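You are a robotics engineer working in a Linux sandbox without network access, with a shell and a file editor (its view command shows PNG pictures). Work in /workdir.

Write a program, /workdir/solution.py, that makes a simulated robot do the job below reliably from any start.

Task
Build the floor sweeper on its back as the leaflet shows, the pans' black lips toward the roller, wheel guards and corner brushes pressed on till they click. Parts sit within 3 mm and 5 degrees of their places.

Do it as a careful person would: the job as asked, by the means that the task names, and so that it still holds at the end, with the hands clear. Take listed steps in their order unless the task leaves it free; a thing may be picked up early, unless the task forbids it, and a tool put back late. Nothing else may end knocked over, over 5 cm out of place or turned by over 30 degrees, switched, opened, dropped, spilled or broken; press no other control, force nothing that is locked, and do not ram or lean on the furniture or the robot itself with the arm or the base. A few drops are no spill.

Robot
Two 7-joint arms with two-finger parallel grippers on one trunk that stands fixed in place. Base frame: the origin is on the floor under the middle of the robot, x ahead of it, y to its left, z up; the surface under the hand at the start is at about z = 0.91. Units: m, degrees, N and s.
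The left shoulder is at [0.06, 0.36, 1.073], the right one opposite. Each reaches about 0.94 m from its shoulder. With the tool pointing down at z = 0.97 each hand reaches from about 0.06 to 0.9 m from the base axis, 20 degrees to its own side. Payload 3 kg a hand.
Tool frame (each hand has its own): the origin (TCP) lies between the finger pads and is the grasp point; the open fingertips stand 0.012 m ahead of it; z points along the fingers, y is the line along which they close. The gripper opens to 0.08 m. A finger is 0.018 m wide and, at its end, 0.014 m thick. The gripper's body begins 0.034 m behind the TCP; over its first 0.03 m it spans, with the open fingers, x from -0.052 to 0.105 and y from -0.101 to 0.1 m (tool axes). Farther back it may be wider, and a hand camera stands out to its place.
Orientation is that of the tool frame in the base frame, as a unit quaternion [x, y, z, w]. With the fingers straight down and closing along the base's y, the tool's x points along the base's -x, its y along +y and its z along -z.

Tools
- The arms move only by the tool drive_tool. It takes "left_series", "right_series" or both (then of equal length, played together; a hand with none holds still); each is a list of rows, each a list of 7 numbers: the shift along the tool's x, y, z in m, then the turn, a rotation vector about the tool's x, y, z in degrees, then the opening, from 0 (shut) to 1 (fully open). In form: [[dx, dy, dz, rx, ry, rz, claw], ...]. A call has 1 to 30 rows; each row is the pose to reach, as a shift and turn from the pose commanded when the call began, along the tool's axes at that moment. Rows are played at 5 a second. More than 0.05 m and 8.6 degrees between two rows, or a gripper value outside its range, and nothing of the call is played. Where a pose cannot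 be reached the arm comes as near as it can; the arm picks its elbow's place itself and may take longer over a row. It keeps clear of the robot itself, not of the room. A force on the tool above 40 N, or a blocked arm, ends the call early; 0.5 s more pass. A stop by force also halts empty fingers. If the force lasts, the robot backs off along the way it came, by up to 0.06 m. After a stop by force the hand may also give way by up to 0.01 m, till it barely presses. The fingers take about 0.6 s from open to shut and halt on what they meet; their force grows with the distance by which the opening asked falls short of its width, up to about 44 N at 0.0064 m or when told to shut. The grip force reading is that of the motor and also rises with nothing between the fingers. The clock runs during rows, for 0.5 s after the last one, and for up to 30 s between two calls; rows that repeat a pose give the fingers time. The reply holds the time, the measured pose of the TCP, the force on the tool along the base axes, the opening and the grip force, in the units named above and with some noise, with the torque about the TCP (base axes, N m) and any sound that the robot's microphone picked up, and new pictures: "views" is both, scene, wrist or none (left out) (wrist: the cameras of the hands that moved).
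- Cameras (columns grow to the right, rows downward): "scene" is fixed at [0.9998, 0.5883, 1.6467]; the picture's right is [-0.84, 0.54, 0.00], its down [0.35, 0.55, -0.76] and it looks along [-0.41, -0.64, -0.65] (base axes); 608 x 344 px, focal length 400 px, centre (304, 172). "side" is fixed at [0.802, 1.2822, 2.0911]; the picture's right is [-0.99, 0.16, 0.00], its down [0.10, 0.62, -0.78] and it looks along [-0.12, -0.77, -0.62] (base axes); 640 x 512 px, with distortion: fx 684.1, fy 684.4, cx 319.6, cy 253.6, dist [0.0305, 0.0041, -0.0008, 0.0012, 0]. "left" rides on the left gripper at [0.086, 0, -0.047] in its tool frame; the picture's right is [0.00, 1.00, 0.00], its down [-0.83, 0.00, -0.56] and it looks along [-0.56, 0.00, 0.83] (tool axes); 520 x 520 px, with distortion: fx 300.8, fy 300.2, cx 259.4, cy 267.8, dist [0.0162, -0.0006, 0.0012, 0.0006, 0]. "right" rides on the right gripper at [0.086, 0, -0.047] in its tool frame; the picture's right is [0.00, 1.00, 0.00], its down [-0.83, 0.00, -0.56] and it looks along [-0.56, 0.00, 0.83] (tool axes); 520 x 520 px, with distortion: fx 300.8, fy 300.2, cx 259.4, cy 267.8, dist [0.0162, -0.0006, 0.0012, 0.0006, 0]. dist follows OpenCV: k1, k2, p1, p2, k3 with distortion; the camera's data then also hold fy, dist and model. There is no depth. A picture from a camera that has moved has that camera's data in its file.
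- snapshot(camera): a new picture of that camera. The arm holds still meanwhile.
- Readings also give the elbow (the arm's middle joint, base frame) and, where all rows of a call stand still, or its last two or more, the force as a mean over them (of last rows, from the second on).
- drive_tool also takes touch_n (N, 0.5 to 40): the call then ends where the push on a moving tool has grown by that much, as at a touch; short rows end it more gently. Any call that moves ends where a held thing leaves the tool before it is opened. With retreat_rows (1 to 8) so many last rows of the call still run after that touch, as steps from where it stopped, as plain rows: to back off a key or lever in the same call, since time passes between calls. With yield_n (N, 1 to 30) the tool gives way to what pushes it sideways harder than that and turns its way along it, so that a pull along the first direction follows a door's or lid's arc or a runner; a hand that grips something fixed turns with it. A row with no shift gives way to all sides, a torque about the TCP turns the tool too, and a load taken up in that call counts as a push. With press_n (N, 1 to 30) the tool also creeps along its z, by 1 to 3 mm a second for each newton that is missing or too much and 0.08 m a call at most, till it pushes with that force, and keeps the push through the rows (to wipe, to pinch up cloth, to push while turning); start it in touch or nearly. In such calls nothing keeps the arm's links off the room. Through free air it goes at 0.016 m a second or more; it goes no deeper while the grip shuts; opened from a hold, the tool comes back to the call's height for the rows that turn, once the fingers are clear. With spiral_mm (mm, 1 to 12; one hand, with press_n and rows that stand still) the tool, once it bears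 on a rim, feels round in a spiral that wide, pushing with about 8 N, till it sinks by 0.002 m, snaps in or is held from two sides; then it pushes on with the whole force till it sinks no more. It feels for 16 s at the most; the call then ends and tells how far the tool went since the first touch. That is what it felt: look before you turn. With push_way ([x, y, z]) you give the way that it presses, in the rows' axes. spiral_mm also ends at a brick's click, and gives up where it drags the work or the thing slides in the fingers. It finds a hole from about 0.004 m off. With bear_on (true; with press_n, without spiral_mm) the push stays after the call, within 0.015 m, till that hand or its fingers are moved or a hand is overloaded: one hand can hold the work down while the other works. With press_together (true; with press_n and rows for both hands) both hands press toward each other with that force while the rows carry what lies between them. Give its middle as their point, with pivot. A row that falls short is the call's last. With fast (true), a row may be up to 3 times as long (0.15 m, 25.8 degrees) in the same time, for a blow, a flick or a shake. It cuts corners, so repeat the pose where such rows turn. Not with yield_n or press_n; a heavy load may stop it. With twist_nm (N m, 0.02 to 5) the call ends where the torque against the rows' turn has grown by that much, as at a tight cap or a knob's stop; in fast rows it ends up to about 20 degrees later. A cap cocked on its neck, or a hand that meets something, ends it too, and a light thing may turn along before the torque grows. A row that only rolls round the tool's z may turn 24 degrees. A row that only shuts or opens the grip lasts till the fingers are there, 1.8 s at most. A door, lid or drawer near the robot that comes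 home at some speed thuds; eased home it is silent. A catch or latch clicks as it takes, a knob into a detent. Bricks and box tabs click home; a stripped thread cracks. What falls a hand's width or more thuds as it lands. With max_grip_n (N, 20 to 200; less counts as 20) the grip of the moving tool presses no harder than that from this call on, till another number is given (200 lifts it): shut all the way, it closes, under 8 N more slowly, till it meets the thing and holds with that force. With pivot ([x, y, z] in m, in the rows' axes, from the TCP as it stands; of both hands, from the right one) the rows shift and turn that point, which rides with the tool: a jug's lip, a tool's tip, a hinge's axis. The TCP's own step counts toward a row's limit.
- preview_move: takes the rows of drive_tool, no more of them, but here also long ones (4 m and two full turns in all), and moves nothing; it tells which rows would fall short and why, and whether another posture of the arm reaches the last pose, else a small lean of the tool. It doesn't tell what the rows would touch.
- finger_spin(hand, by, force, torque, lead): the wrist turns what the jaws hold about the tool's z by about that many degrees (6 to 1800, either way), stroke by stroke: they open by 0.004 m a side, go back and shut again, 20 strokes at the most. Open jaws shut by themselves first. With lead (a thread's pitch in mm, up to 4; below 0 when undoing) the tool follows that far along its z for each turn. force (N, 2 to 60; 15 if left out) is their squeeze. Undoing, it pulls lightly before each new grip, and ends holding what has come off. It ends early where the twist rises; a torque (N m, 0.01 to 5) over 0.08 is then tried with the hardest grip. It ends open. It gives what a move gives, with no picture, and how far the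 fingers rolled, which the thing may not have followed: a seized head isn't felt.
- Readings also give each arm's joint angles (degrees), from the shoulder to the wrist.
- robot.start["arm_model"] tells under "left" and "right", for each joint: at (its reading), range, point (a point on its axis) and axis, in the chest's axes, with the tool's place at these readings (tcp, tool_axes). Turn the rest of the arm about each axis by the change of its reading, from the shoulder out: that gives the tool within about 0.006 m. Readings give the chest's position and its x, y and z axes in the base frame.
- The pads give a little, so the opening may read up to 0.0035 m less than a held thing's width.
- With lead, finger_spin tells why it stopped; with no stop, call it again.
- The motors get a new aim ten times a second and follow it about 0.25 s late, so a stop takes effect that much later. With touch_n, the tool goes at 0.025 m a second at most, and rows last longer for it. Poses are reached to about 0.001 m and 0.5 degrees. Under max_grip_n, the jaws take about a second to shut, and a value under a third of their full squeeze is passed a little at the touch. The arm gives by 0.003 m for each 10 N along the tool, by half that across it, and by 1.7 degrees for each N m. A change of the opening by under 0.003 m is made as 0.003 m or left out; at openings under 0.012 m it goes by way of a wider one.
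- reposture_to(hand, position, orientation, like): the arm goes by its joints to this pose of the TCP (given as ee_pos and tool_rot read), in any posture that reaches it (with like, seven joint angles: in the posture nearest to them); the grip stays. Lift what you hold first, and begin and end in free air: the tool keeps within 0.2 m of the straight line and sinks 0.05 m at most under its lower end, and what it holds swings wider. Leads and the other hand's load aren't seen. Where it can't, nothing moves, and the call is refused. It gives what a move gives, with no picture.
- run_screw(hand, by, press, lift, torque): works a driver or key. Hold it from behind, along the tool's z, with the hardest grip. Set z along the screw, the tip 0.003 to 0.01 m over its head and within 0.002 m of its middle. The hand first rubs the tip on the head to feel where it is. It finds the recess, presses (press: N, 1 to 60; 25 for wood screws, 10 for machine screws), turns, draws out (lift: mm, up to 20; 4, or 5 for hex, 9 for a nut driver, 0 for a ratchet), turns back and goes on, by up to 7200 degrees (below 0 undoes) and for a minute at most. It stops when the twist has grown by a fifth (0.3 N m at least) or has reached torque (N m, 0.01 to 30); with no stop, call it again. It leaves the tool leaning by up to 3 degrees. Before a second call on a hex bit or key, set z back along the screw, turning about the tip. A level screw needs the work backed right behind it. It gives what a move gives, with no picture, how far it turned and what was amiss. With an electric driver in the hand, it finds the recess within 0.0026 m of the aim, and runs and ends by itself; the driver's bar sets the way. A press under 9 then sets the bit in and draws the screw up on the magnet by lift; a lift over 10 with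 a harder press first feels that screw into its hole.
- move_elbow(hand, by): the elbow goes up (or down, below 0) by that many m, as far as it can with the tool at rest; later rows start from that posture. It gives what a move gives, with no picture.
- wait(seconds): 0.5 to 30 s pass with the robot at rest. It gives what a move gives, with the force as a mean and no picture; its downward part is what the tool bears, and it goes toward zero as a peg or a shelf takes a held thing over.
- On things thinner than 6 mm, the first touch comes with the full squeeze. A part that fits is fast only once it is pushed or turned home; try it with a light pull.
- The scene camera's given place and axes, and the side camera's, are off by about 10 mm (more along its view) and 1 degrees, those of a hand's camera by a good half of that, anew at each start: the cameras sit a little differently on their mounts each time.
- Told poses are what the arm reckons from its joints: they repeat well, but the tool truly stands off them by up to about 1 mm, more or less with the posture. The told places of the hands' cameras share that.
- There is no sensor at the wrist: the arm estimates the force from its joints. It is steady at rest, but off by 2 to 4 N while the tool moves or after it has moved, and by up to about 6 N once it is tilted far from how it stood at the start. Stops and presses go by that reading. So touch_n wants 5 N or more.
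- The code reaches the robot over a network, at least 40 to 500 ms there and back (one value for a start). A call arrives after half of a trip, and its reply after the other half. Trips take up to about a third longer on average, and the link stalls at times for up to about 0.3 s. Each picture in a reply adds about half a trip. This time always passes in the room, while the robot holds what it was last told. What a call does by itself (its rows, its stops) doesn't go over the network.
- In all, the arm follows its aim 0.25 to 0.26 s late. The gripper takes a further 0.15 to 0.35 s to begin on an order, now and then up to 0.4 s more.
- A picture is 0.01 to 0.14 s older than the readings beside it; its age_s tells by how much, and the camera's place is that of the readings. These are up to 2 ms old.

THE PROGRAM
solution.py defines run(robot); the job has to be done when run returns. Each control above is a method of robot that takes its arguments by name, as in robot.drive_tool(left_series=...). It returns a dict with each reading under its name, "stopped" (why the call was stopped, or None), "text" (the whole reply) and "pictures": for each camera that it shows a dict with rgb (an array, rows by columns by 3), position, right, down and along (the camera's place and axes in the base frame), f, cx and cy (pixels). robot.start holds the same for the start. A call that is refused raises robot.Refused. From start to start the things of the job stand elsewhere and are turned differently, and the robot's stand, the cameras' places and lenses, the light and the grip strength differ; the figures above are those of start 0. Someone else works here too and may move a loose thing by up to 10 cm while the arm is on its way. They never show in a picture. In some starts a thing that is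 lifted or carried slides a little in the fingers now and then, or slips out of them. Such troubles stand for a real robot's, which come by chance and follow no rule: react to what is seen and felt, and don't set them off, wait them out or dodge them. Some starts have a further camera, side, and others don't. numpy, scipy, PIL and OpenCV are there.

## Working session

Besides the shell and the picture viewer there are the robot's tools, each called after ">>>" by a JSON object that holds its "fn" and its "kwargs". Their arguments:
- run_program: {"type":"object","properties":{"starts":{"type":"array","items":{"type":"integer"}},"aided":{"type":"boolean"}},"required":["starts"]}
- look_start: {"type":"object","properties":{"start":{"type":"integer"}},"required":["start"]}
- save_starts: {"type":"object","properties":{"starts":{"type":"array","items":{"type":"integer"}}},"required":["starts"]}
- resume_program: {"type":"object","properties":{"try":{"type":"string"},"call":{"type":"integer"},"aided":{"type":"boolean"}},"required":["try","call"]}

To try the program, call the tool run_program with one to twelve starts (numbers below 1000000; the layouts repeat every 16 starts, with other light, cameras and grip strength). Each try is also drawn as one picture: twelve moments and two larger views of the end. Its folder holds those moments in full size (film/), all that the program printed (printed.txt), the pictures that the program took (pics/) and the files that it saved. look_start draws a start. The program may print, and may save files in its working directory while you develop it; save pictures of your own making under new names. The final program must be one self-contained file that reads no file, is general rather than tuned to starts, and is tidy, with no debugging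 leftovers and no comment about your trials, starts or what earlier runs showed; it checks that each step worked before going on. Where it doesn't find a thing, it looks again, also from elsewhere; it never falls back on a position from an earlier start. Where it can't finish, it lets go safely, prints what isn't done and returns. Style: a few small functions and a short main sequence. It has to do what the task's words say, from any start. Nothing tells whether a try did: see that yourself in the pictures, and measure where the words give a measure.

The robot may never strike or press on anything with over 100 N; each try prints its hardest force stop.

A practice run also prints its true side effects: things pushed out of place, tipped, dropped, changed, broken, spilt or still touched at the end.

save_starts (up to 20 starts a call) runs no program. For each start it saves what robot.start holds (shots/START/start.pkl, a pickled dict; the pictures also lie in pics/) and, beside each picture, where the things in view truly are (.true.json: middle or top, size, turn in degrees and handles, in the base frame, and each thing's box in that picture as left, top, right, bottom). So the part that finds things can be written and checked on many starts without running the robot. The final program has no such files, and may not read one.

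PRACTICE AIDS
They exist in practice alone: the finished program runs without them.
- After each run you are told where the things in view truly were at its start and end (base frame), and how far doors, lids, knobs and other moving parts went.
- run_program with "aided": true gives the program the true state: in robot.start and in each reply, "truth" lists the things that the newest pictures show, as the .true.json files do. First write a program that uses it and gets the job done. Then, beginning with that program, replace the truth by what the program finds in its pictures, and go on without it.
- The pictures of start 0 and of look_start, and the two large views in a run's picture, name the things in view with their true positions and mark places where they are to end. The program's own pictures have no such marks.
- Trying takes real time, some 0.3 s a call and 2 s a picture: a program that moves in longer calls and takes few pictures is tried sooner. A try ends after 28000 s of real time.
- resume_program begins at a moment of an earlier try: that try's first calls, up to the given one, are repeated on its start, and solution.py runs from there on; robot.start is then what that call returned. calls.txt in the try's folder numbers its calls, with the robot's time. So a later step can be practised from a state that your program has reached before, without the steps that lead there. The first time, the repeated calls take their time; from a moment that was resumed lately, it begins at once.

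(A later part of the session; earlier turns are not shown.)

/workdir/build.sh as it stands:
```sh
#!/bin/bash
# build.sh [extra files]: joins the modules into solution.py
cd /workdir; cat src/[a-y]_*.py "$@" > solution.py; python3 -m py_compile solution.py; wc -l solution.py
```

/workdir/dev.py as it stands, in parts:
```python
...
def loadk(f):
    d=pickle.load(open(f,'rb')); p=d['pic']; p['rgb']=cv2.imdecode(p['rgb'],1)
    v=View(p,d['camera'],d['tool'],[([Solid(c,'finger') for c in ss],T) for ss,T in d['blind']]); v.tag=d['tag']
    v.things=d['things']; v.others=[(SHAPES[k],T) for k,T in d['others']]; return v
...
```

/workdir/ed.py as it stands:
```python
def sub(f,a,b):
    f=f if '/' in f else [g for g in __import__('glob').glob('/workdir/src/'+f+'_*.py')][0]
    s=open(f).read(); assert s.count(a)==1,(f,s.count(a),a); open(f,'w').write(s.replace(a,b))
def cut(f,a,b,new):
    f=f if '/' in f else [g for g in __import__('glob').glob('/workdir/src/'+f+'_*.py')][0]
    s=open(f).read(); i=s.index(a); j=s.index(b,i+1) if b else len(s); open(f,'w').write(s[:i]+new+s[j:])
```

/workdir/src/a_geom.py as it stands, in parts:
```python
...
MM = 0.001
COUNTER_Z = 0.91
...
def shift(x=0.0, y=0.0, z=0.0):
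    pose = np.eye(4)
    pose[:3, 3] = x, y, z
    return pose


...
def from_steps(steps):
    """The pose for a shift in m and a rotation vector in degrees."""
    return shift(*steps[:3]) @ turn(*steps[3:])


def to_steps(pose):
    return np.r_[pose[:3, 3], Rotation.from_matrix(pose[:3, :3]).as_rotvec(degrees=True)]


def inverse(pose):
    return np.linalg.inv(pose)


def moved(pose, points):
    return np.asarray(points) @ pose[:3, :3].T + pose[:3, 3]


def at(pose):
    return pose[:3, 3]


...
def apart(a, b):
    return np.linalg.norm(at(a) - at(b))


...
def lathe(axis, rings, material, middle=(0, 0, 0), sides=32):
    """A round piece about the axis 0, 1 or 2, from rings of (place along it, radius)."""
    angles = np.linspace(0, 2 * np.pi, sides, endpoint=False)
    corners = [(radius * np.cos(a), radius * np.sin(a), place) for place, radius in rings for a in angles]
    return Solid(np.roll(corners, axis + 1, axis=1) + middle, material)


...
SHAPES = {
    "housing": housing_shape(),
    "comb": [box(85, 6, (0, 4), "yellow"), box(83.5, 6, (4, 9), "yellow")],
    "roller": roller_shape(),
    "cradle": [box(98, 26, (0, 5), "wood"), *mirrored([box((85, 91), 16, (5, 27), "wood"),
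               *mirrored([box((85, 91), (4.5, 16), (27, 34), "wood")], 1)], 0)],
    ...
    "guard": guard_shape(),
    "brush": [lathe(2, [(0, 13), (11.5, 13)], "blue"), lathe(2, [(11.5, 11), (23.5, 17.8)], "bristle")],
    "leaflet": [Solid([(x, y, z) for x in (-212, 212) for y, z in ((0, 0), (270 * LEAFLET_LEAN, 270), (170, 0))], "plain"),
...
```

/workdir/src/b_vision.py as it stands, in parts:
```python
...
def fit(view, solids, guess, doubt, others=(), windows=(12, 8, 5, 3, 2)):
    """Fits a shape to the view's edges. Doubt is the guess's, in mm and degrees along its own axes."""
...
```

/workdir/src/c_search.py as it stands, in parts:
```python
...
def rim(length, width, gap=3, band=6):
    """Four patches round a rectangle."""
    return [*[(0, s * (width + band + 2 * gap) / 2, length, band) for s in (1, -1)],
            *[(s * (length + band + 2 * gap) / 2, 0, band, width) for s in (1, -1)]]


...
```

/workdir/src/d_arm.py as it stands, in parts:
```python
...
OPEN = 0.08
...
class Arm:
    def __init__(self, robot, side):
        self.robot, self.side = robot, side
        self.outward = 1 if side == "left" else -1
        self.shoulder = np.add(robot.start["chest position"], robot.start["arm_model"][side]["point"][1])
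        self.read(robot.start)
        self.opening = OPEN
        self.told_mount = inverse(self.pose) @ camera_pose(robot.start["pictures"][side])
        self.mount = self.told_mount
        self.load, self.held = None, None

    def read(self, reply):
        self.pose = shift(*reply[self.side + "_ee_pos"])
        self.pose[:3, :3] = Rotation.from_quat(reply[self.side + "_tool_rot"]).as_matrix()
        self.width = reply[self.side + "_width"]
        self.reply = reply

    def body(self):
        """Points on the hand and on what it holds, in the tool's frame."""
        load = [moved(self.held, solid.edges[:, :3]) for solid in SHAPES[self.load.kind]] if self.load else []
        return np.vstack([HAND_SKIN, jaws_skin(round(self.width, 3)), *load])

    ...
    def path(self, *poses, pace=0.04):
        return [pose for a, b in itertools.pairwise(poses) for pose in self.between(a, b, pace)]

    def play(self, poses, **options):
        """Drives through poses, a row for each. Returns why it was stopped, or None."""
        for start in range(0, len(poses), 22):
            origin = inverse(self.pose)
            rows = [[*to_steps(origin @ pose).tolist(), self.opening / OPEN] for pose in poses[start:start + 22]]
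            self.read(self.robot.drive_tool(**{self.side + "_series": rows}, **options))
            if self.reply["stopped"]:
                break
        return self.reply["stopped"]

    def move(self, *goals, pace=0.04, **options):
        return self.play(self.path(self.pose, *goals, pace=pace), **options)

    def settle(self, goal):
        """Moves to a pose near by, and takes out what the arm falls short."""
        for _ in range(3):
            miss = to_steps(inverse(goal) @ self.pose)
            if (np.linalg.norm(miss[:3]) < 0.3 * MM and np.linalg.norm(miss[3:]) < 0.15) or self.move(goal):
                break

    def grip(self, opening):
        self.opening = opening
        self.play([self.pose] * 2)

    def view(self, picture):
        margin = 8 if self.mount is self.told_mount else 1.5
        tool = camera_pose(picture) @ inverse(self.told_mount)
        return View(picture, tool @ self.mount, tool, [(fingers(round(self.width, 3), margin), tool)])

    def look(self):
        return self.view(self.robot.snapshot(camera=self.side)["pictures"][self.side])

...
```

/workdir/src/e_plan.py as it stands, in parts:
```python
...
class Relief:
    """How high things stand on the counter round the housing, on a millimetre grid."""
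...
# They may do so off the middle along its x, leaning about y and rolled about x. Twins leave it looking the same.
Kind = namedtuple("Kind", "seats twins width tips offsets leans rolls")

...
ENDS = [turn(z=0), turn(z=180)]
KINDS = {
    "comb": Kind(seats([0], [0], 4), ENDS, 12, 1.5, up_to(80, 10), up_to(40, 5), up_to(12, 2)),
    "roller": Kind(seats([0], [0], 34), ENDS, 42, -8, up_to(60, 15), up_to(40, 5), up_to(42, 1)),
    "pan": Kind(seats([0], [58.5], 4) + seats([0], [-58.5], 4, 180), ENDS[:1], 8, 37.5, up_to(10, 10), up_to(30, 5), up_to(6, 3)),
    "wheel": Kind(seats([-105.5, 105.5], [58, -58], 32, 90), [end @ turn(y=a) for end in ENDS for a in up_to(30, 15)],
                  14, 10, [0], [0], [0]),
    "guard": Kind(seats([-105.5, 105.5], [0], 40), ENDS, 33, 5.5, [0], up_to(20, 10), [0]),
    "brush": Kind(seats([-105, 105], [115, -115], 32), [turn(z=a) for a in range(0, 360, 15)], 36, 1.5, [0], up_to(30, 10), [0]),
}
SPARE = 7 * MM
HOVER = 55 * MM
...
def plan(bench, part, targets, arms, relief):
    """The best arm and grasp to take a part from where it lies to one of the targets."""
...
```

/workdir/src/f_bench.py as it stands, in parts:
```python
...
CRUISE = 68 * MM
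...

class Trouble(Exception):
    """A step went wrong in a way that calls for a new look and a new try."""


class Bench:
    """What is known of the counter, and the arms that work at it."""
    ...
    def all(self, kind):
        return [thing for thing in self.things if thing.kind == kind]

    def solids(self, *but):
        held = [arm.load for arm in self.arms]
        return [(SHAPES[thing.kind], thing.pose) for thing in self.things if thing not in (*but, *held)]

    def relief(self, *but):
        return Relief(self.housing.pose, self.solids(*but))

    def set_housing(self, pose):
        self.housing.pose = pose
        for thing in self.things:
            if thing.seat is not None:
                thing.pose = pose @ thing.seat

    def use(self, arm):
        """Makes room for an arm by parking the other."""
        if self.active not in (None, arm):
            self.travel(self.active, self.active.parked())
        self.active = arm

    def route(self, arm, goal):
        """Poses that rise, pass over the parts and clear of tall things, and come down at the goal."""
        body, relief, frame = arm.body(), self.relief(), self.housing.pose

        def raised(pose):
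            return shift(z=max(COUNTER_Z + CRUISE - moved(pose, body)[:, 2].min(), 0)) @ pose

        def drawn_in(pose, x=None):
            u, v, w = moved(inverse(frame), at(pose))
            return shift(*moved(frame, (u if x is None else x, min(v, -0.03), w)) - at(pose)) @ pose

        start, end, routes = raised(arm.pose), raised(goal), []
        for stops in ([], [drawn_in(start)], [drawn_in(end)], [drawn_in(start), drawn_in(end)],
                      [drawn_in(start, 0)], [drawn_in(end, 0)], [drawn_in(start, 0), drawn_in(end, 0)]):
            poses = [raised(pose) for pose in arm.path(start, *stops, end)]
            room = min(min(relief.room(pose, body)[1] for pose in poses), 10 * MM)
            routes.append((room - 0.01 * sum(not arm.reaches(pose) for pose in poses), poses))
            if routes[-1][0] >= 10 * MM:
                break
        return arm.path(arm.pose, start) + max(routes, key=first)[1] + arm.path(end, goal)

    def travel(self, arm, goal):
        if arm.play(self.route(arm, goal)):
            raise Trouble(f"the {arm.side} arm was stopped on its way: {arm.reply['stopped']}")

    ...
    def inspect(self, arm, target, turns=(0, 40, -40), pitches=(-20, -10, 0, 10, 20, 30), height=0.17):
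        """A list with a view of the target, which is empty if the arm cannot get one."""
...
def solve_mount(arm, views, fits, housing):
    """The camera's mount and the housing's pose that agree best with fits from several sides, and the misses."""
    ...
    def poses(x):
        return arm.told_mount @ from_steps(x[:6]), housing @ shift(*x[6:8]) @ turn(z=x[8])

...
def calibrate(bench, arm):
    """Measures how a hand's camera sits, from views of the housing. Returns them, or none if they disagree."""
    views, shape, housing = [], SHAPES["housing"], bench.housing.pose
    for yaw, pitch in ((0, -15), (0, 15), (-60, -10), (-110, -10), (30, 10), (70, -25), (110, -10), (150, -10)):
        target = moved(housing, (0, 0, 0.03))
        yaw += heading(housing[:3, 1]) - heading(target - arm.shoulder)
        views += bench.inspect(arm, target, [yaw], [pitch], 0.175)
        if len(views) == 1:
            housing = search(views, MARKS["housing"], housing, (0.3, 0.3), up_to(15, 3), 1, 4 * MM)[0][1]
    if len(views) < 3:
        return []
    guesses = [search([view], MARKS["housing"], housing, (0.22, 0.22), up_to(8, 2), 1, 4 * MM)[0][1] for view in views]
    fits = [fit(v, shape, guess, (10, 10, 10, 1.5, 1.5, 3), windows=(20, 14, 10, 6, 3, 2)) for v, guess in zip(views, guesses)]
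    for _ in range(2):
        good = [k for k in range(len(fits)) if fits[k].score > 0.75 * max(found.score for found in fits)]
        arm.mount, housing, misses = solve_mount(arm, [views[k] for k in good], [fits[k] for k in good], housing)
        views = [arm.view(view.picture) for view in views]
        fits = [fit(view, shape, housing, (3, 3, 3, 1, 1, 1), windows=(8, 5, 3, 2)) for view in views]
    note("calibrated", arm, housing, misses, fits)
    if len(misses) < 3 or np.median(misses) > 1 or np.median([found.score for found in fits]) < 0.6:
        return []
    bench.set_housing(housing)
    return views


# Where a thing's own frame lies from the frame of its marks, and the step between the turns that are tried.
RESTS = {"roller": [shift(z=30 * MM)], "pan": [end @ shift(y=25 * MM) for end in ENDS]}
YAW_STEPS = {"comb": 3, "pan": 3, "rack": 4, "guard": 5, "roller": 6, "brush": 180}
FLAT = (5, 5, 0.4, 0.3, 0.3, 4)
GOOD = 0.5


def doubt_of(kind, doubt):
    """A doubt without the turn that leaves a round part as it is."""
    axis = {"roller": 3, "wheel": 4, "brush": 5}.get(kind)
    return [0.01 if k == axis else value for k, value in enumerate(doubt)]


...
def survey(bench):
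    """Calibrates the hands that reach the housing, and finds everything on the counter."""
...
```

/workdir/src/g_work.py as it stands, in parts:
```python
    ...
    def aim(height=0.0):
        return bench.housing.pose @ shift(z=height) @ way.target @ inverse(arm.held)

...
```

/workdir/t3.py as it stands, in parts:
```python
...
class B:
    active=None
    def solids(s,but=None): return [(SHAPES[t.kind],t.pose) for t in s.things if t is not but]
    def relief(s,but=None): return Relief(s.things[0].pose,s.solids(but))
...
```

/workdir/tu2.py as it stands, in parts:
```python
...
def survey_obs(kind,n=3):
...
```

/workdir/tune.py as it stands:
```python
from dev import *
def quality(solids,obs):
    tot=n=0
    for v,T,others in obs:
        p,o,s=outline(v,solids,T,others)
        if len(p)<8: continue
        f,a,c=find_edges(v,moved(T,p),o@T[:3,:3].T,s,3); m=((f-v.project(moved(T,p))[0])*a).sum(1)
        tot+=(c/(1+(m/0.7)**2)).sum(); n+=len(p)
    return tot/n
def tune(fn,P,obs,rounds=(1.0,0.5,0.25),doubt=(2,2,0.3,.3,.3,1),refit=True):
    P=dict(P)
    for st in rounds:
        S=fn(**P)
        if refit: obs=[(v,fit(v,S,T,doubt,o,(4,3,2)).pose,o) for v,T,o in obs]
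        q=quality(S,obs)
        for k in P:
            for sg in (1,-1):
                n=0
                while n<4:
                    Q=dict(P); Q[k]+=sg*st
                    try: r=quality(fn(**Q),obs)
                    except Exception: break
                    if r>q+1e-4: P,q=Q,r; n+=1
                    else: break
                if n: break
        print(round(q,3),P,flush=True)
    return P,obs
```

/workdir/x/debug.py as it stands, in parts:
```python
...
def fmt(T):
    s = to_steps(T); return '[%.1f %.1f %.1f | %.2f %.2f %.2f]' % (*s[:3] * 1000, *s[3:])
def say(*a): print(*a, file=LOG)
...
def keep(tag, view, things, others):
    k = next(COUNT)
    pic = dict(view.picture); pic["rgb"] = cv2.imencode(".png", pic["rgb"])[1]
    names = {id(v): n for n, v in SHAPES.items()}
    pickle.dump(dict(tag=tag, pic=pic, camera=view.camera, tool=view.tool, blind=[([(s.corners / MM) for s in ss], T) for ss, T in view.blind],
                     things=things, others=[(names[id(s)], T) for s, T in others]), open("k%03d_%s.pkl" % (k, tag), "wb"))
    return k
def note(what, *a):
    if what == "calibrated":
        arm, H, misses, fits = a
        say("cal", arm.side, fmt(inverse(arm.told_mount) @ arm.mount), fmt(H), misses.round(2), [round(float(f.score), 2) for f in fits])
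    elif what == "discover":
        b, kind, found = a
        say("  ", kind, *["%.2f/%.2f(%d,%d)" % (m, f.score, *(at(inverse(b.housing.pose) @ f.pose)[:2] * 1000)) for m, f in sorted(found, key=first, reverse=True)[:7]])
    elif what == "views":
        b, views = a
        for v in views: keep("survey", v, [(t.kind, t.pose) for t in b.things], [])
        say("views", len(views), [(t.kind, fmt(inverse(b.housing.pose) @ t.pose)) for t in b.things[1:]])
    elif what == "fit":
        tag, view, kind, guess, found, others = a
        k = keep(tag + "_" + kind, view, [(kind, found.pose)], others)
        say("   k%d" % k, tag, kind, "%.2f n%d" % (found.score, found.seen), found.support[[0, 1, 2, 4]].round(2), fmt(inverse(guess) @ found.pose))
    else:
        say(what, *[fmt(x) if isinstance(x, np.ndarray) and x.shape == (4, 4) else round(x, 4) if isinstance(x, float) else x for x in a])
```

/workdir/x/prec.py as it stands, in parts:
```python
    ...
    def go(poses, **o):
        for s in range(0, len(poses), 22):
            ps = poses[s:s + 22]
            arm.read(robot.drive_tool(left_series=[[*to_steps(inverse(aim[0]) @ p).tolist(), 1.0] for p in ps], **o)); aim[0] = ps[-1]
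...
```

View /workdir/v/a.png

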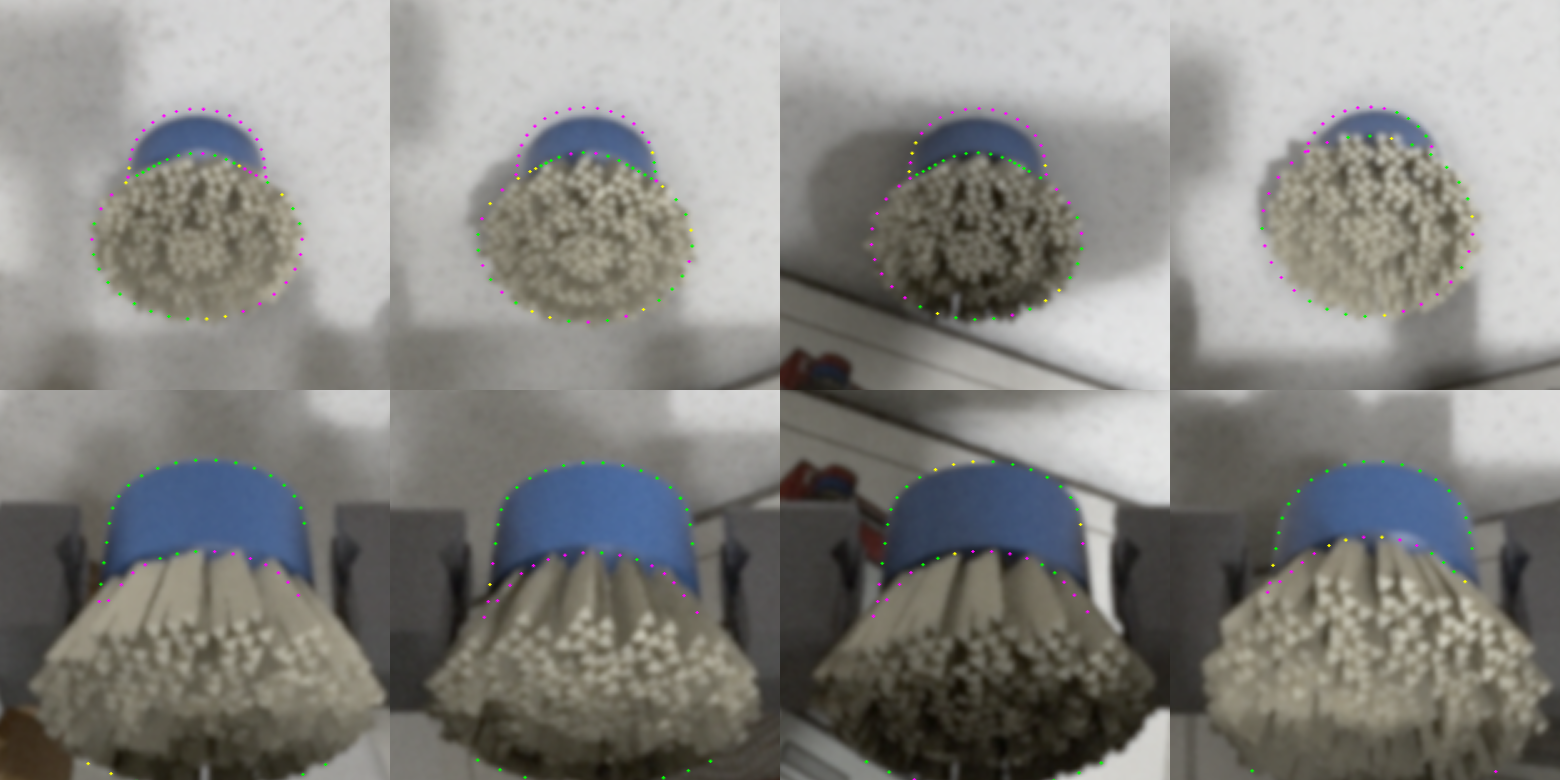

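```bash
cd /workdir && cat > /tmp/t.py <<'EOF'
import sys; sys.path.insert(0,'/workdir')
from tu2 import *
def brush(r=13,h=11.5,b0=11,b1=17.8,H=21,b2=9): return [lathe(2, [(0, r), (h, r)], "blue"), lathe(2, [(h, b0), (H, b1),(24,b2)], "bristle")]
obs=survey_obs('brush',1)
for f in sorted(glob.glob(f'runs/010_start4/k*_pick_brush.pkl')): v=loadk(f); obs.append((v,v.things[0][1],v.others))
obs=[(v,fit(v,brush(),T,doubt_of('brush',(3,3,.3,.2,.2,1)),o).pose,o) for v,T,o in obs]
for H in (19,20,21,22):
  for b1 in (17,17.5,18):
    S=brush(H=H,b1=b1); print(H,b1,round(quality(S,[(v,fit(v,S,T,doubt_of('brush',(3,3,.3,.2,.2,1)),o,(5,3,2)).pose,o) for v,T,o in obs]),3),end=' | ')
  print()
EOF
python3 /tmp/t.py
cat > /tmp/e3.py <<'EOF'
from ed import *
sub('d','''        self.read(robot.start)
        self.opening = OPEN''','''        self.read(robot.start)
        self.aim, self.opening, self.heard = self.pose, OPEN, ""''')
cut('d','    def play(','    def view(','''    def play(self, poses, **options):
        """Drives through poses, a row for each. Returns why it was stopped, or None."""
        for start in range(0, len(poses), 22):
            origin, batch = inverse(self.aim), poses[start:start + 22]
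            rows = [[*to_steps(origin @ pose).tolist(), self.opening / OPEN] for pose in batch]
            self.read(self.robot.drive_tool(**{self.side + "_series": rows}, **options))
            self.heard += str(self.reply.get("heard", ""))
            # Rows count from the commanded pose, which is not told; it lies between the asked and the measured one.
            miss = to_steps(inverse(batch[-1]) @ self.pose)
            on_track = np.linalg.norm(miss[:3]) < 1.5 * MM and np.linalg.norm(miss[3:]) < 1 and not self.reply["stopped"]
            self.aim = batch[-1] @ from_steps(0.4 * miss) if on_track else self.pose
            if self.reply["stopped"]:
                break
        return self.reply["stopped"]

    def move(self, *goals, pace=0.04, **options):
        return self.play(self.path(self.aim, *goals, pace=pace), **options)

    def press(self, force, rows=10, **options):
        """Pushes straight down with a force."""
        return self.play([self.aim] * rows, press_n=force, push_way=(-self.aim[2, :3]).tolist(), **options)

    def grip(self, opening):
        self.opening = opening
        self.play([self.aim] * 2)

''')
sub('d','''        return self.view(self.robot.snapshot(camera=self.side)["pictures"][self.side])''','''        view = self.view(self.robot.snapshot(camera=self.side)["pictures"][self.side])
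        if self.load:
            self.load.pose = view.tool @ self.held
        return view''')
cut('f','    def solids(','    def set_housing','''    def solids(self, *but):
        return [(SHAPES[thing.kind], thing.pose) for thing in self.things if thing not in but]

    def relief(self, *but):
        return Relief(self.housing.pose, self.solids(*but, *(arm.load for arm in self.arms)))

''')
sub('f','''        start, end, routes = raised(arm.pose), raised(goal), []''','''        start, end, routes = raised(arm.aim), raised(goal), []''')
sub('f','return arm.path(arm.pose, start) + max','return arm.path(arm.aim, start) + max')
sub('f','''        def raised(pose):
            return shift(z=max(COUNTER_Z + CRUISE - moved(pose, body)[:, 2].min(), 0)) @ pose

''','')
sub('f','raised(arm.aim), raised(goal), []','raised(arm.aim, body), raised(goal, body), []')
sub('f','poses = [raised(pose) for','poses = [raised(pose, body) for')
sub('f','class Trouble(Exception):','''def raised(pose, body):
    """The pose, lifted until the body's points pass over all parts."""
    return shift(z=max(COUNTER_Z + CRUISE - moved(pose, body)[:, 2].min(), 0)) @ pose


class Trouble(Exception):''')
sub('f','''    note("calibrated", arm, housing, misses, fits)
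    if len(misses) < 3 or np.median(misses) > 1 or np.median([found.score for found in fits]) < 0.6:
        return []
    bench.set_housing(housing)
    return views
''','''    note("calibrated", arm, housing, misses, fits)
    if len(misses) < 3 or np.median(misses) > 1 or np.median([found.score for found in fits]) < 0.6:
        return []
    bench.set_housing(housing)
    close = [view for x, y, yaw in ((0.105, -0.09, 0), (-0.105, -0.09, -90), (-0.105, -0.09, 0), (0.105, -0.09, 90))
             for view in bench.inspect(arm, moved(housing, (x, y, 0.04)), [yaw], [0, 15], 0.09)]
    fits += [fit(view, shape, housing, (3, 3, 3, 1, 1, 1), windows=(8, 5, 3, 2)) for view in close]
    good = [k for k in range(len(fits)) if fits[k].score > 0.6]
    arm.mount, housing, misses = solve_mount(arm, [(views + close)[k] for k in good], [fits[k] for k in good], housing)
    note("calibrated", arm, housing, misses, fits)
    bench.set_housing(housing)
    return [arm.view(view.picture) for view in views]
''')
EOF
python3 /tmp/e3.py
```

```text
19 17 0.406 | 19 17.5 0.428 | 19 18 0.425 | 
20 17 0.378 | 20 17.5 0.426 | 20 18 0.436 | 
21 17 0.373 | 21 17.5 0.413 | 21 18 0.442 | 
22 17 0.369 | 22 17.5 0.431 | 22 18 0.406 | 
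```

```bash
cd /workdir && cat > /tmp/e4.py <<'EOF'
from ed import *
sub('a','[(11.5, 11), (23.5, 17.8)]','[(11.5, 11), (21, 18), (24, 9)]')
sub('e','''Kind = namedtuple("Kind", "seats twins width tips offsets leans rolls")''','''# Depth is how far above its seat it can first meet the housing.
Kind = namedtuple("Kind", "seats twins depth width tips offsets leans rolls")''')
sub('e','4), ENDS, 12, 1.5','4), ENDS, 36, 11.5, 1.5')
sub('e','34), ENDS, 42, -8','34), ENDS, 10, 41.5, -8')
sub('e','ENDS[:1], 8, 37.5','ENDS[:1], 36, 7.5, 37.5')
sub('e','                  14, 10, [0]','                  15, 14, 10, [0]')
sub('e','ENDS, 33, 5.5','ENDS, 16, 32.5, 5.5')
sub('e','15)], 36, 1.5','15)], 9, 35, 1.5')
cut('x/debug.py','    elif what == "fit":','    else:','''    elif what == "fit":
        tag, view, kind, guess, found, others = a
        k = keep(tag + "_" + kind, view, [(kind, found.pose)], others)
        mid = moved(found.pose, (0, 0, MID[kind] * MM)); tr = [np.subtract(t["centre"], mid) for t in TRUTH if t["name"].endswith(kind)]
        d = min(tr, key=np.linalg.norm) @ found.pose[:3, :3] * 1000 if tr else None
        say("   k%d" % k, tag, kind, "%.2f n%d" % (found.score, found.seen), found.support[[0, 1, 2, 4]].round(1), fmt(inverse(guess) @ found.pose), "" if d is None else "T%s" % d.round().astype(int))
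''')
open('x/debug.py','a').write('''MID = dict(comb=4.5, roller=0, pan=24, wheel=0, guard=7, brush=12, housing=24.5, rack=18)
TRUTH = []
_run = run
class Spy:
    def __init__(s, robot): s.r = robot; s.start = robot.start; s.Refused = robot.Refused
    def __getattr__(s, n): return getattr(s.r, n)
    def snapshot(s, **k):
        r = s.r.snapshot(**k); t = r.get("truth")
        if t: TRUTH[:] = t["things"] if isinstance(t, dict) and "things" in t else [x for v in t.values() for x in (v["things"] if isinstance(v, dict) else v)] if isinstance(t, dict) else t
        return r
    def drive_tool(s, **k):
        r = s.r.drive_tool(**k); st = r["stopped"]
        if r.get("heard"): say("      HEARD", r["heard"])
        if st and "as much as was asked" not in st: say("      STOP", r["clock"], st[:260])
        if "spiral_mm" in k: say("      SPIRAL", [l for l in r["text"].split("\\n") if not l.startswith(("left", "right", "chest", "clock"))])
        return r
def run(robot): _run(Spy(robot))
''')
EOF
python3 /tmp/e4.py
cat > src/g_work.py <<'EOF'


# ---------------------------------------------------------------- taking and fitting parts

FIRM = (1.5, 1, 1, 0.5, 1, 0.5)
SLID = (6, 1, 6, 0.5, 10, 0.5)
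CLICKING = ("guard", "brush")


def sighted(bench, view, thing, doubt=FLAT, windows=(12, 8, 5, 3, 2), tag="see"):
    """Fits a thing round where it is thought to be."""
    found = fit(view, SHAPES[thing.kind], thing.pose, doubt_of(thing.kind, doubt), bench.solids(thing), windows)
    note("fit", tag, view, thing.kind, thing.pose, found, bench.solids(thing))
    return found


def check_hold(bench, arm, view, trusted):
    """Measures how the held part sits in the fingers; a trusted hold is changed only if the part has slid."""
    part = arm.load
    if abs(arm.width - KINDS[part.kind].width * MM) > 5 * MM:
        raise Trouble(f"the {part.kind} is not between the fingers")
    still = sighted(bench, view, part, FIRM, (6, 4, 3, 2), tag="held")
    slid = sighted(bench, view, part, SLID, (24, 16, 10, 6, 3, 2), tag="slid")
    if slid.score > still.score + 0.15:
        arm.held = inverse(view.tool) @ slid.pose
    elif not trusted:
        arm.held = inverse(view.tool) @ still.pose
    part.pose = view.tool @ arm.held


def take(bench, way):
    """Picks a part up and lifts it clear."""
    arm, part = way.arm, way.part
    bench.use(arm)
    arm.opening = KINDS[part.kind].width * MM + SPARE
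    bench.travel(arm, part.pose @ way.twin @ way.grasp @ shift(z=-HOVER))
    found = sighted(bench, arm.look(), part, tag="pick")
    if found.score < 0.35:
        raise Trouble(f"the {part.kind} is not where it was")
    part.pose = found.pose
    goal = part.pose @ way.twin @ way.grasp
    arm.move(goal @ shift(z=-HOVER))
    if arm.move(goal, pace=0.005, touch_n=8):
        raise Trouble(f"the fingers met something on their way to the {part.kind}")
    arm.grip(0)
    note("gripped", part.kind, arm.width, arm.reply[arm.side + "_grip_force"], inverse(goal) @ arm.pose)
    x, _, z, _, lean, _ = to_steps(inverse(arm.pose) @ goal)
    arm.load, arm.held = part, from_steps((x, 0, z, 0, lean, 0)) @ inverse(way.grasp)
    free = shift(z=0.015) @ goal
    arm.play(arm.path(goal, free, pace=0.005) + arm.path(free, raised(free, arm.body()), pace=0.015))
    check_hold(bench, arm, arm.look(), False)


def lower(arm, target):
    """Lowers the held part onto a target, feeling for the way in if it lands on a rim. Returns whether it got there."""
    def height():
        return at(arm.pose @ arm.held)[2] - at(target)[2]

    goal = target @ inverse(arm.held) @ shift(*ERR.pop() if ERR else (0, 0, 0))
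    near = shift(z=(KINDS[arm.load.kind].depth + 6) * MM) @ goal
    above = shift(z=at(arm.aim)[2] - at(goal)[2]) @ goal
    arm.move(above)
    arm.play(arm.path(above, near, pace=0.005) + arm.path(near, shift(z=-4 * MM) @ goal, pace=0.002), touch_n=6)
    note("down", inverse(target) @ arm.pose @ arm.held, arm.reply[arm.side + "_torque"])
    if height() > 2 * MM:
        arm.press(10, spiral_mm=4)
        note("spiral", inverse(target) @ arm.pose @ arm.held, arm.width)
    return height() < 2 * MM


def put(bench, way):
    """Sets the held part down at its target and lets go."""
    arm, part = way.arm, way.part
    arm.heard = ""
    for _ in range(4):
        bench.travel(arm, raised(bench.housing.pose @ way.target @ inverse(arm.held), arm.body()))
        view = arm.look()
        check_hold(bench, arm, view, True)
        found = sighted(bench, view, bench.housing, tag="place")
        if found.score < 0.35:
            raise Trouble("the housing is not where it was")
        bench.set_housing(found.pose)
        if lower(arm, bench.housing.pose @ way.target):
            break
    else:
        raise Trouble(f"the {part.kind} does not go in")
    arm.grip(KINDS[part.kind].width * MM + SPARE)
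    arm.load, part.seat = None, way.target
    bench.set_housing(bench.housing.pose)
    arm.move(arm.aim @ shift(z=-HOVER), pace=0.015)
    view = arm.look()
    bench.set_housing(sighted(bench, view, bench.housing, tag="after").pose)
    sighted(bench, view, part, (2, 2, 3, 2, 3, 2), tag="after")


def click_home(bench, arm, part):
    """Presses on a part's top with the shut fingertips until it clicks."""
    top = moved(part.pose, (0, 0, max(solid.corners[:, 2].max() for solid in SHAPES[part.kind])))
    tips = moved(arm.aim, [(x * MM, 0, 12 * MM) for x in (-9, 9)])
    lowest = tips[tips[:, 2] < tips[:, 2].min() + 1 * MM].mean(0)
    goal = shift(*top - lowest) @ arm.aim
    arm.grip(0)
    arm.move(shift(z=8 * MM) @ goal)
    arm.move(shift(z=-4 * MM) @ goal, pace=0.002, touch_n=6)
    note("top", inverse(goal) @ arm.pose)
    for force in (10, 14, 18, 22, 26, 30):
        if "snap" not in arm.heard:
            arm.press(force)
            note("pressed", force, inverse(goal) @ arm.pose, arm.reply[arm.side + "_contact_force"])
    arm.move(shift(z=0.02) @ goal, pace=0.005)


def free_seats(bench, kind):
    taken = [part.seat for part in bench.all(kind) if part.seat is not None]
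    return [seat for seat in KINDS[kind].seats if all(apart(seat, other) > 0.01 for other in taken)]


def choose(bench, kind):
    """The next move for a kind of part: the easiest of those that share the parts out best among the seats."""
    parts, seats = [part for part in bench.all(kind) if part.seat is None], free_seats(bench, kind)
    reliefs = [bench.relief(part) for part in parts]
    ways = [[plan(bench, part, [seat], bench.arms, relief) for seat in seats] for part, relief in zip(parts, reliefs)]
    rows, columns = linear_sum_assignment([[min(way.cost, 100) for way in row] for row in ways])
    return min((ways[row][column] for row, column in zip(rows, columns)), key=first)


ERR = []


def run(robot):
    bench = Bench(robot)
    survey(bench)
    for kind in KINDS:
        for _ in KINDS[kind].seats:
            way = choose(bench, kind)
            if way.arm is None:
                print("no way for", kind)
                break
            note("plan", kind, way.arm.side, way.cost, way.twin, way.grasp, way.target)
            try:
                take(bench, way)
                put(bench, way)
                if kind in CLICKING:
                    click_home(bench, way.arm, way.part)
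            except Trouble as trouble:
                print(trouble)
                return
EOF
./build.sh x/debug.py
```

```text
1164 solution.py
```

>>> {"fn": "run_program", "kwargs": {"starts": [4], "aided": true}}

```text
start 4: the program ran to its end; ended at 465 s after 207 calls; force stops 0; side effects: sw keeper1 is still touched; picture: runs/013_start4/film.png
truly, at the start (base frame, m): red sweeper housing middle [0.454, 0.468, 0.934], turned -92.0 degrees; yellow comb middle [0.576, 0.715, 0.914], turned -92.0 degrees; brush roller middle [0.645, 0.667, 0.94], turned -94.0 degrees; grey dust pan middle [0.353, 0.706, 0.934], turned -84.0 degrees; grey dust pan middle [0.459, 0.721, 0.934], turned -72.0 degrees; sweeper wheel middle [0.385, 0.129, 0.942], turned -92.0 degrees; sweeper wheel middle [0.461, 0.127, 0.942], turned -92.0 degrees; sweeper wheel middle [0.537, 0.124, 0.942], turned -92.0 degrees; sweeper wheel middle [0.613, 0.122, 0.942], turned -92.0 degrees; black wheel guard middle [0.436, 0.293, 0.917], turned -86.0 degrees; black wheel guard middle [0.415, 0.21, 0.917], turned -86.0 degrees; corner brush middle [0.567, 0.24, 0.922], turned 85.0 degrees; corner brush middle [0.633, 0.256, 0.922], turned 136.0 degrees; corner brush middle [0.662, 0.359, 0.922], turned 171.0 degrees; corner brush middle [0.647, 0.495, 0.922], turned -40.0 degrees; wheel rack middle [0.5, 0.125, 0.928], turned -92.0 degrees
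truly, at the end (base frame, m): red sweeper housing middle [0.453, 0.476, 0.934], turned -94.0 degrees; yellow comb middle [0.452, 0.477, 0.918], turned -94.0 degrees; brush roller middle [0.454, 0.476, 0.945], turned -94.0 degrees; grey dust pan middle [0.395, 0.479, 0.938], turned 86.0 degrees; grey dust pan middle [0.511, 0.471, 0.938], turned -94.0 degrees; sweeper wheel middle [0.389, 0.375, 0.942], turned -94.0 degrees; sweeper wheel middle [0.402, 0.585, 0.942], turned -94.0 degrees; sweeper wheel middle [0.503, 0.366, 0.942], turned -94.0 degrees; sweeper wheel middle [0.518, 0.577, 0.942], turned -94.0 degrees; black wheel guard middle [0.436, 0.293, 0.917], turned -86.0 degrees; black wheel guard middle [0.46, 0.581, 0.958], turned -94.0 degrees; corner brush middle [0.567, 0.24, 0.922], turned 85.0 degrees; corner brush middle [0.633, 0.256, 0.922], turned 136.0 degrees; corner brush middle [0.662, 0.359, 0.922], turned 171.0 degrees; corner brush middle [0.647, 0.495, 0.922], turned -40.0 degrees; roller rest middle [0.645, 0.667, 0.927], turned -94.0 degrees
truly, parts that move: top sink unit drawer slides from 0 (shut) to 475 (open) mm: 0 at the start, 0 to 0 on the way, 0 at the end; soap dispenser pump slides from 0 (shut) to 13 (open) mm: -0 at the start, -0 to -0 on the way, -0 at the end
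the guard does not go in
```

```bash
cd /workdir; grep -v '^   [a-z]\|^views' runs/013_start4/log.txt | grep -v ' slid ' | cut -c1-330
```

```text
cal left [1.3 0.3 -0.7 | -0.26 -0.59 0.13] [454.2 468.2 910.0 | -0.00 -0.00 -91.97] [0.16 0.27 0.3  0.46 0.17 0.28 0.31] [0.91, 0.87, 0.89, 0.93, 0.9, 0.92, 0.93]
cal left [1.4 0.3 -0.7 | -0.25 -0.66 0.42] [454.2 468.3 910.0 | -0.00 -0.00 -92.25] [0.19 0.34 0.29 0.45 0.18 0.28 0.39 0.36 0.29 0.64 0.32] [0.91, 0.87, 0.89, 0.93, 0.9, 0.92, 0.93, 0.97, 0.79, 0.94, 0.74]
plan comb left 5.4024 [0.0 0.0 0.0 | 0.00 0.00 0.00] [-50.0 0.0 14.2 | 0.00 175.00 0.00] [0.0 0.0 4.0 | 0.00 0.00 0.00]
gripped comb 0.0109 36.5 [-0.2 0.1 -0.6 | -0.02 0.13 -0.25]
down [-0.3 0.9 35.3 | 0.11 0.17 0.09] [-0.13, 0.02, -0.2]
      STOP 143.4 stopped in row 10 (left hand): it sank and bears again, or is held from two sides; the commanded pose is now the measured one
      SPIRAL ['the left tool went since the first touch: [-0.0009, 0.0003, -0.0296]', 'stopped in row 10 (left hand): it sank and bears again, or is held from two sides; the commanded pose is now the measured one']
spiral [0.0 -0.4 4.7 | -0.13 0.25 0.16] 0.0109
down [-0.0 0.3 35.6 | 0.06 -0.05 -0.11] [-0.19, 0.13, -0.21]
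      STOP 153.5 stopped in row 10 (left hand): it sank and bears again, or is held from two sides; the commanded pose is now the measured one
      SPIRAL ['the left tool went since the first touch: [0.0003, -0.0006, -0.0352]', 'stopped in row 10 (left hand): it sank and bears again, or is held from two sides; the commanded pose is now the measured one']
spiral [0.4 0.6 0.4 | 0.15 -0.12 -0.19] 0.0109
plan roller left 1.3595 [0.0 0.0 0.0 | 9.00 0.00 0.00] [0.0 0.0 4.0 | 0.00 180.00 0.00] [0.0 0.0 34.0 | 0.00 0.00 0.00]
gripped roller 0.0406 37.1 [0.3 0.1 -0.0 | -0.10 -0.29 0.02]
down [-0.1 0.7 1.7 | -0.08 0.17 -0.12] [-0.06, 0.09, -0.09]
plan pan left 0.7997 [0.0 0.0 0.0 | 0.00 0.00 0.00] [0.0 0.0 49.5 | 0.00 180.00 0.00] [0.0 58.5 4.0 | 0.00 0.00 0.00]
gripped pan 0.0073 37.1 [0.3 0.2 0.3 | 0.26 -0.34 0.08]
down [0.4 -0.1 0.2 | -0.06 -0.23 -0.35] [-0.11, -0.03, -0.15]
plan pan left 0.9462 [0.0 0.0 0.0 | 0.00 0.00 0.00] [0.0 0.0 49.5 | -180.00 0.00 0.00] [0.0 -58.5 4.0 | 0.00 0.00 180.00]
gripped pan 0.0073 36.5 [0.4 0.2 -0.2 | -0.00 0.03 -0.24]
down [-0.5 0.3 34.9 | -0.04 -0.04 -0.42] [-0.08, -0.01, -0.25]
      SPIRAL ['the left tool went since the first touch: [-0.0004, -0.0005, -0.001]']
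spiral [-0.5 0.2 2.1 | -0.12 0.03 -0.58] 0.0073
down [0.0 -0.5 1.9 | -0.22 -0.03 -0.14] [-0.12, -0.14, -0.12]
plan wheel left 0.5989 [0.0 0.0 0.0 | 0.00 0.00 180.00] [0.0 0.0 22.0 | 0.00 180.00 0.00] [-105.5 58.0 32.0 | 0.00 0.00 90.00]
gripped wheel 0.0134 37.1 [-0.4 0.0 0.1 | 0.21 -0.12 -0.03]
down [0.1 0.1 0.9 | 0.04 -0.07 -0.19] [-0.15, -0.01, 0.06]
plan wheel left 0.634 [0.0 0.0 0.0 | 0.00 0.00 180.00] [0.0 0.0 22.0 | 0.00 180.00 0.00] [-105.5 -58.0 32.0 | 0.00 0.00 90.00]
gripped wheel 0.0134 36.5 [0.0 -0.3 1.1 | 0.20 -0.12 -0.12]
down [-0.3 -0.2 1.5 | 0.06 -0.08 -0.37] [-0.04, 0.05, -0.06]
plan wheel left 0.654 [0.0 0.0 0.0 | 0.00 0.00 180.00] [0.0 0.0 22.0 | 0.00 180.00 0.00] [105.5 58.0 32.0 | 0.00 0.00 90.00]
gripped wheel 0.0134 36.8 [-0.1 0.0 -0.4 | 0.01 -0.24 0.13]
down [0.8 -0.1 -0.6 | 0.10 -0.00 -0.07] [-0.14, 0.1, -0.11]
plan wheel left 0.7093 [0.0 0.0 0.0 | 0.00 0.00 180.00] [0.0 0.0 22.0 | 0.00 180.00 0.00] [105.5 -58.0 32.0 | 0.00 0.00 90.00]
gripped wheel 0.0134 37.1 [-0.4 -0.3 -0.1 | -0.16 -0.01 -0.23]
down [0.6 0.2 -0.0 | -0.01 -0.15 0.24] [-0.14, 0.18, -0.08]
plan guard left 1.0206 [0.0 0.0 0.0 | 0.00 0.00 0.00] [0.0 0.0 19.0 | 0.00 180.00 0.00] [-105.5 0.0 40.0 | 0.00 0.00 0.00]
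gripped guard 0.0316 37.1 [-0.3 0.1 -0.2 | 0.09 -0.22 0.10]
down [0.4 0.2 9.4 | -0.18 -0.05 0.06] [-0.05, 0.23, -0.17]
      SPIRAL ['the left tool went since the first touch: [0.001, 0.0002, 0.0001]']
spiral [-0.0 1.4 2.8 | 0.05 0.36 -0.26] 0.0316
down [-0.3 -0.3 2.9 | -0.25 0.15 -0.04] [0.05, -0.08, -0.1]
      SPIRAL ['the left tool went since the first touch: [0.0008, 0.0004, 0.0]']
spiral [-0.7 0.7 2.6 | 0.23 0.33 0.28] 0.0316
down [0.1 -0.2 3.2 | -0.06 -0.03 0.32] [0.1, -0.2, -0.04]
      SPIRAL ['the left tool went since the first touch: [0.0006, 0.0001, 0.0]']
spiral [-0.1 0.7 3.0 | 0.17 0.38 0.73] 0.0316
down [0.6 -0.2 9.3 | 0.40 -0.03 0.12] [-0.01, 0.14, -0.12]
      SPIRAL ['the left tool went since the first touch: [0.001, 0.0, 0.0001]']
spiral [0.3 1.1 2.7 | 0.14 0.36 0.04] 0.0316
```

```bash
cd /workdir && grep '^   k' runs/013_start4/log.txt | cut -c1-130 | grep -v ' slid '
```

```text
   k20 pick comb 0.96 n94 [1. 1. 1. 1.] [0.6 0.1 -0.2 | 0.00 0.08 0.16] T[0 1 0]
   k21 held comb 1.00 n38 [1. 1. 1. 1.] [0.5 0.4 0.0 | -0.01 -0.09 -0.42] T[0 1 1]
   k23 held comb 0.75 n42 [1.  0.9 0.6 0.7] [-0.3 0.1 0.1 | -0.03 0.07 -0.01] T[0 1 1]
   k25 place housing 0.64 n209 [0.5 0.9 0.8 0.8] [-0.4 0.1 -0.2 | -0.06 -0.09 0.04] T[1 0 0]
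   k26 held comb 0.79 n42 [1.  0.9 0.7 0.7] [-0.3 0.2 0.0 | -0.03 0.17 0.17] T[0 1 0]
   k28 place housing 0.69 n210 [0.6 0.9 0.8 0.8] [-1.1 0.8 -0.1 | -0.01 -0.03 -0.20] T[1 0 0]
   k29 after housing 0.72 n179 [0.8 0.8 0.8 0.8] [-0.3 -0.2 0.3 | -0.05 -0.19 -0.12] T[ 0  0 -1]
   k30 after comb 1.00 n74 [1. 1. 1. 1.] [-0.2 0.1 0.1 | -0.08 -0.06 0.20] T[ 0  0 -1]
   k31 pick roller 0.81 n120 [0.3 0.8 0.9 0.9] [2.2 -0.2 0.4 | -0.00 -0.08 0.32] T[ 1  1 -1]
   k32 held roller 0.68 n72 [0.3 0.7 0.7 0.6] [-0.6 1.0 0.0 | 0.00 -0.03 0.01] T[ 3  1 -1]
   k34 held roller 0.59 n73 [0.2 0.6 0.7 0.6] [-0.0 0.1 0.2 | -0.00 -0.02 -0.03] T[ 2  0 -1]
   k36 place housing 0.71 n100 [0.4 0.9 0.8 0.7] [-1.6 0.8 0.1 | -0.04 0.16 -0.08] T[ 2 -1 -1]
   k37 after housing 0.77 n140 [0.6 0.9 0.8 0.8] [1.3 -0.1 -0.0 | -0.18 0.04 0.08] T[ 0 -1 -1]
   k38 after roller 0.79 n130 [0.7 0.7 0.9 0.9] [-0.2 -0.5 4.6 | -0.00 2.63 -0.52] T[ 1  0 -4]
   k39 pick pan 0.96 n266 [1.  1.  0.9 1. ] [-0.6 0.5 0.2 | -0.04 -0.38 0.04] T[0 0 0]
   k40 held pan 0.58 n200 [0.6 0.5 0.5 0.6] [0.5 0.7 0.7 | -0.07 -1.18 -0.10] T[ 2  0 -1]
   k42 held pan 0.72 n179 [0.6 0.9 0.8 0.7] [-0.9 -0.2 0.1 | 0.04 0.02 -0.08] T[2 0 0]
   k44 place housing 0.84 n114 [0.9 0.9 0.9 0.9] [-0.9 0.1 -0.1 | 0.09 0.03 -0.05] T[ 1 -1  0]
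   k45 after housing 0.79 n174 [0.7 0.9 0.8 0.9] [0.3 -0.6 -0.0 | 0.08 -0.10 -0.02] T[1 1 0]
   k46 after pan 0.69 n216 [1.  0.6 0.5 1. ] [-1.3 0.4 1.0 | 0.74 0.46 -0.00] T[ 1  0 -1]
   k47 pick pan 0.77 n266 [0.6 0.9 0.9 0.7] [0.3 -0.1 -0.3 | 0.03 -0.00 0.09] T[0 0 1]
   k48 held pan 0.90 n202 [1.  0.8 0.7 0.9] [-0.6 -1.1 0.7 | 0.13 1.04 -0.09] T[1 0 0]
   k50 held pan 0.82 n182 [0.9 0.7 0.7 0.9] [0.8 0.0 -2.0 | 0.08 -0.42 -0.06] T[-2  0  0]
   k52 place housing 0.85 n116 [1.  0.8 0.9 0.9] [-0.5 -0.1 0.0 | 0.05 -0.04 0.18] T[1 1 0]
   k53 held pan 0.82 n181 [0.9 0.7 0.7 0.8] [0.4 0.1 -1.9 | 0.05 -0.15 -0.27] T[-1  0  0]
   k55 place housing 0.83 n113 [0.8 0.9 0.9 0.9] [-0.2 -2.6 0.0 | 0.06 -0.06 -0.93] T[ 1  1 -1]
   k56 after housing 0.89 n137 [1.  0.8 0.9 0.9] [-0.1 -0.3 -0.1 | -0.05 0.11 -0.23] T[1 0 0]
   k57 after pan 0.86 n172 [1.  0.9 0.8 0.9] [0.9 0.6 0.3 | -0.29 -0.25 -0.05] T[-1  0  0]
   k58 pick wheel 0.88 n76 [1.  0.8 1.  1. ] [-0.2 -0.5 -0.0 | -0.04 -0.00 -0.26] T[0 1 0]
   k59 held wheel 0.89 n34 [1.  0.8 1.  1. ] [0.1 1.2 0.2 | 0.08 -0.00 -0.05] T[0 0 0]
   k61 held wheel 0.78 n39 [1.  0.7 1.  1. ] [-0.1 0.1 0.0 | 0.01 0.00 0.01] T[ 0 -1  0]
   k63 place housing 0.89 n129 [0.9 0.8 1.  0.9] [0.4 0.3 -0.0 | 0.16 -0.13 -0.05] T[1 0 0]
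   k64 after housing 0.86 n159 [0.9 0.8 0.8 0.8] [-0.4 -0.5 -0.2 | -0.01 -0.13 0.00] T[1 0 0]
   k65 after wheel 0.61 n70 [0.6 0.6 0.7 0.6] [0.4 -0.1 1.2 | 0.26 0.00 -0.39] T[ 0 -1  0]
   k66 pick wheel 0.87 n74 [1.  0.8 1.  1. ] [0.6 -0.6 0.1 | 0.01 0.00 0.27] T[0 1 0]
   k67 held wheel 0.81 n32 [0.9 0.8 0.9 1. ] [-0.1 1.0 0.2 | -0.01 0.00 -0.11] T[ 0 -1  0]
   k69 held wheel 0.64 n32 [0.8 0.5 0.9 1. ] [-0.3 -0.1 0.2 | -0.01 -0.00 -0.03] T[ 1  0 -1]
   k71 place housing 0.91 n176 [0.9 0.9 0.9 0.9] [0.7 0.4 -0.0 | 0.22 0.03 -0.11] T[0 0 0]
   k72 after housing 0.87 n251 [0.9 0.9 0.9 0.8] [-0.3 0.1 -0.1 | 0.08 0.08 0.21] T[0 0 0]
   k73 after wheel 0.51 n63 [0.6 0.4 0.7 0.5] [0.3 -0.3 1.6 | -0.03 -0.00 -0.83] T[ 0 -1  0]
   k74 pick wheel 0.88 n74 [0.9 0.9 0.9 0.9] [0.4 -1.1 0.0 | 0.02 -0.00 -0.17] T[0 1 0]
   k75 held wheel 0.84 n34 [0.9 0.8 1.  1. ] [-0.1 1.0 0.5 | 0.02 -0.00 -0.07] T[ 1 -1  0]
   k77 held wheel 0.79 n34 [0.9 0.7 1.  1. ] [0.3 -0.0 -0.1 | 0.01 -0.00 0.03] T[ 0 -1  0]
   k79 place housing 0.91 n130 [0.9 0.9 1.  0.9] [-0.3 -0.2 0.2 | 0.01 -0.09 0.10] T[1 0 0]
   k80 after housing 0.87 n163 [0.9 0.8 0.9 0.9] [0.1 -0.1 0.1 | -0.14 -0.03 -0.03] T[1 0 0]
   k81 after wheel 0.65 n70 [0.7 0.6 0.7 0.6] [0.5 0.1 -0.1 | 0.59 0.00 -0.22] T[ 1 -1 -1]
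   k82 pick wheel 0.90 n75 [0.9 0.9 0.9 1. ] [1.5 -0.4 0.1 | 0.02 -0.00 0.05] T[-1  1  0]
   k83 held wheel 0.73 n36 [0.8 0.7 0.9 1. ] [-0.0 1.0 0.3 | 0.02 0.00 -0.11] T[ 0 -1  0]
   k85 held wheel 0.76 n37 [0.9 0.6 0.9 1. ] [-0.1 0.1 0.1 | -0.02 0.00 0.07] T[ 0 -1  0]
   k87 place housing 0.89 n169 [0.9 0.9 0.9 0.9] [-0.5 0.9 0.1 | 0.10 0.03 0.02] T[ 1 -1  0]
   k88 after housing 0.88 n225 [0.9 0.7 0.9 0.9] [0.1 -0.4 0.0 | -0.06 0.26 0.12] T[1 1 0]
   k89 after wheel 0.57 n68 [0.5 0.6 0.7 0.5] [0.8 0.6 0.6 | 0.81 -0.00 -0.34] T[ 1 -1 -1]
   k90 pick guard 1.00 n199 [1. 1. 1. 1.] [-0.0 0.1 0.6 | 0.06 0.21 0.06] T[0 0 0]
   k91 held guard 0.71 n123 [0.8 0.8 0.7 0.6] [0.8 0.7 0.2 | 0.06 0.12 0.13] T[1 0 0]
   k93 held guard 0.59 n114 [0.5 0.8 0.6 0.5] [0.3 0.1 -0.1 | 0.04 -0.24 -0.01] T[0 0 0]
   k95 place housing 0.63 n180 [0.6 0.8 0.7 0.7] [0.3 0.3 -0.2 | -0.15 -0.27 -0.09] T[1 0 0]
   k96 held guard 0.53 n113 [0.4 0.8 0.6 0.4] [0.3 0.1 -0.1 | 0.07 -0.17 0.00] T[ 0  1 -1]
   k98 place housing 0.62 n172 [0.6 0.8 0.7 0.7] [-1.0 0.1 0.2 | -0.10 -0.04 -0.22] T[1 0 0]
   k99 held guard 0.55 n113 [0.4 0.8 0.6 0.4] [0.3 0.1 -0.1 | 0.06 -0.08 -0.01] T[1 0 0]
   k101 place housing 0.67 n165 [0.6 0.9 0.8 0.8] [-1.8 -0.2 -0.2 | -0.02 0.03 -0.04] T[1 0 0]
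   k102 held guard 0.53 n112 [0.4 0.8 0.6 0.4] [0.2 0.1 -0.1 | 0.06 -0.09 -0.00] T[1 0 0]
   k104 place housing 0.63 n170 [0.6 0.8 0.8 0.8] [-1.0 -0.4 0.2 | 0.03 0.02 -0.04] T[1 0 0]
```

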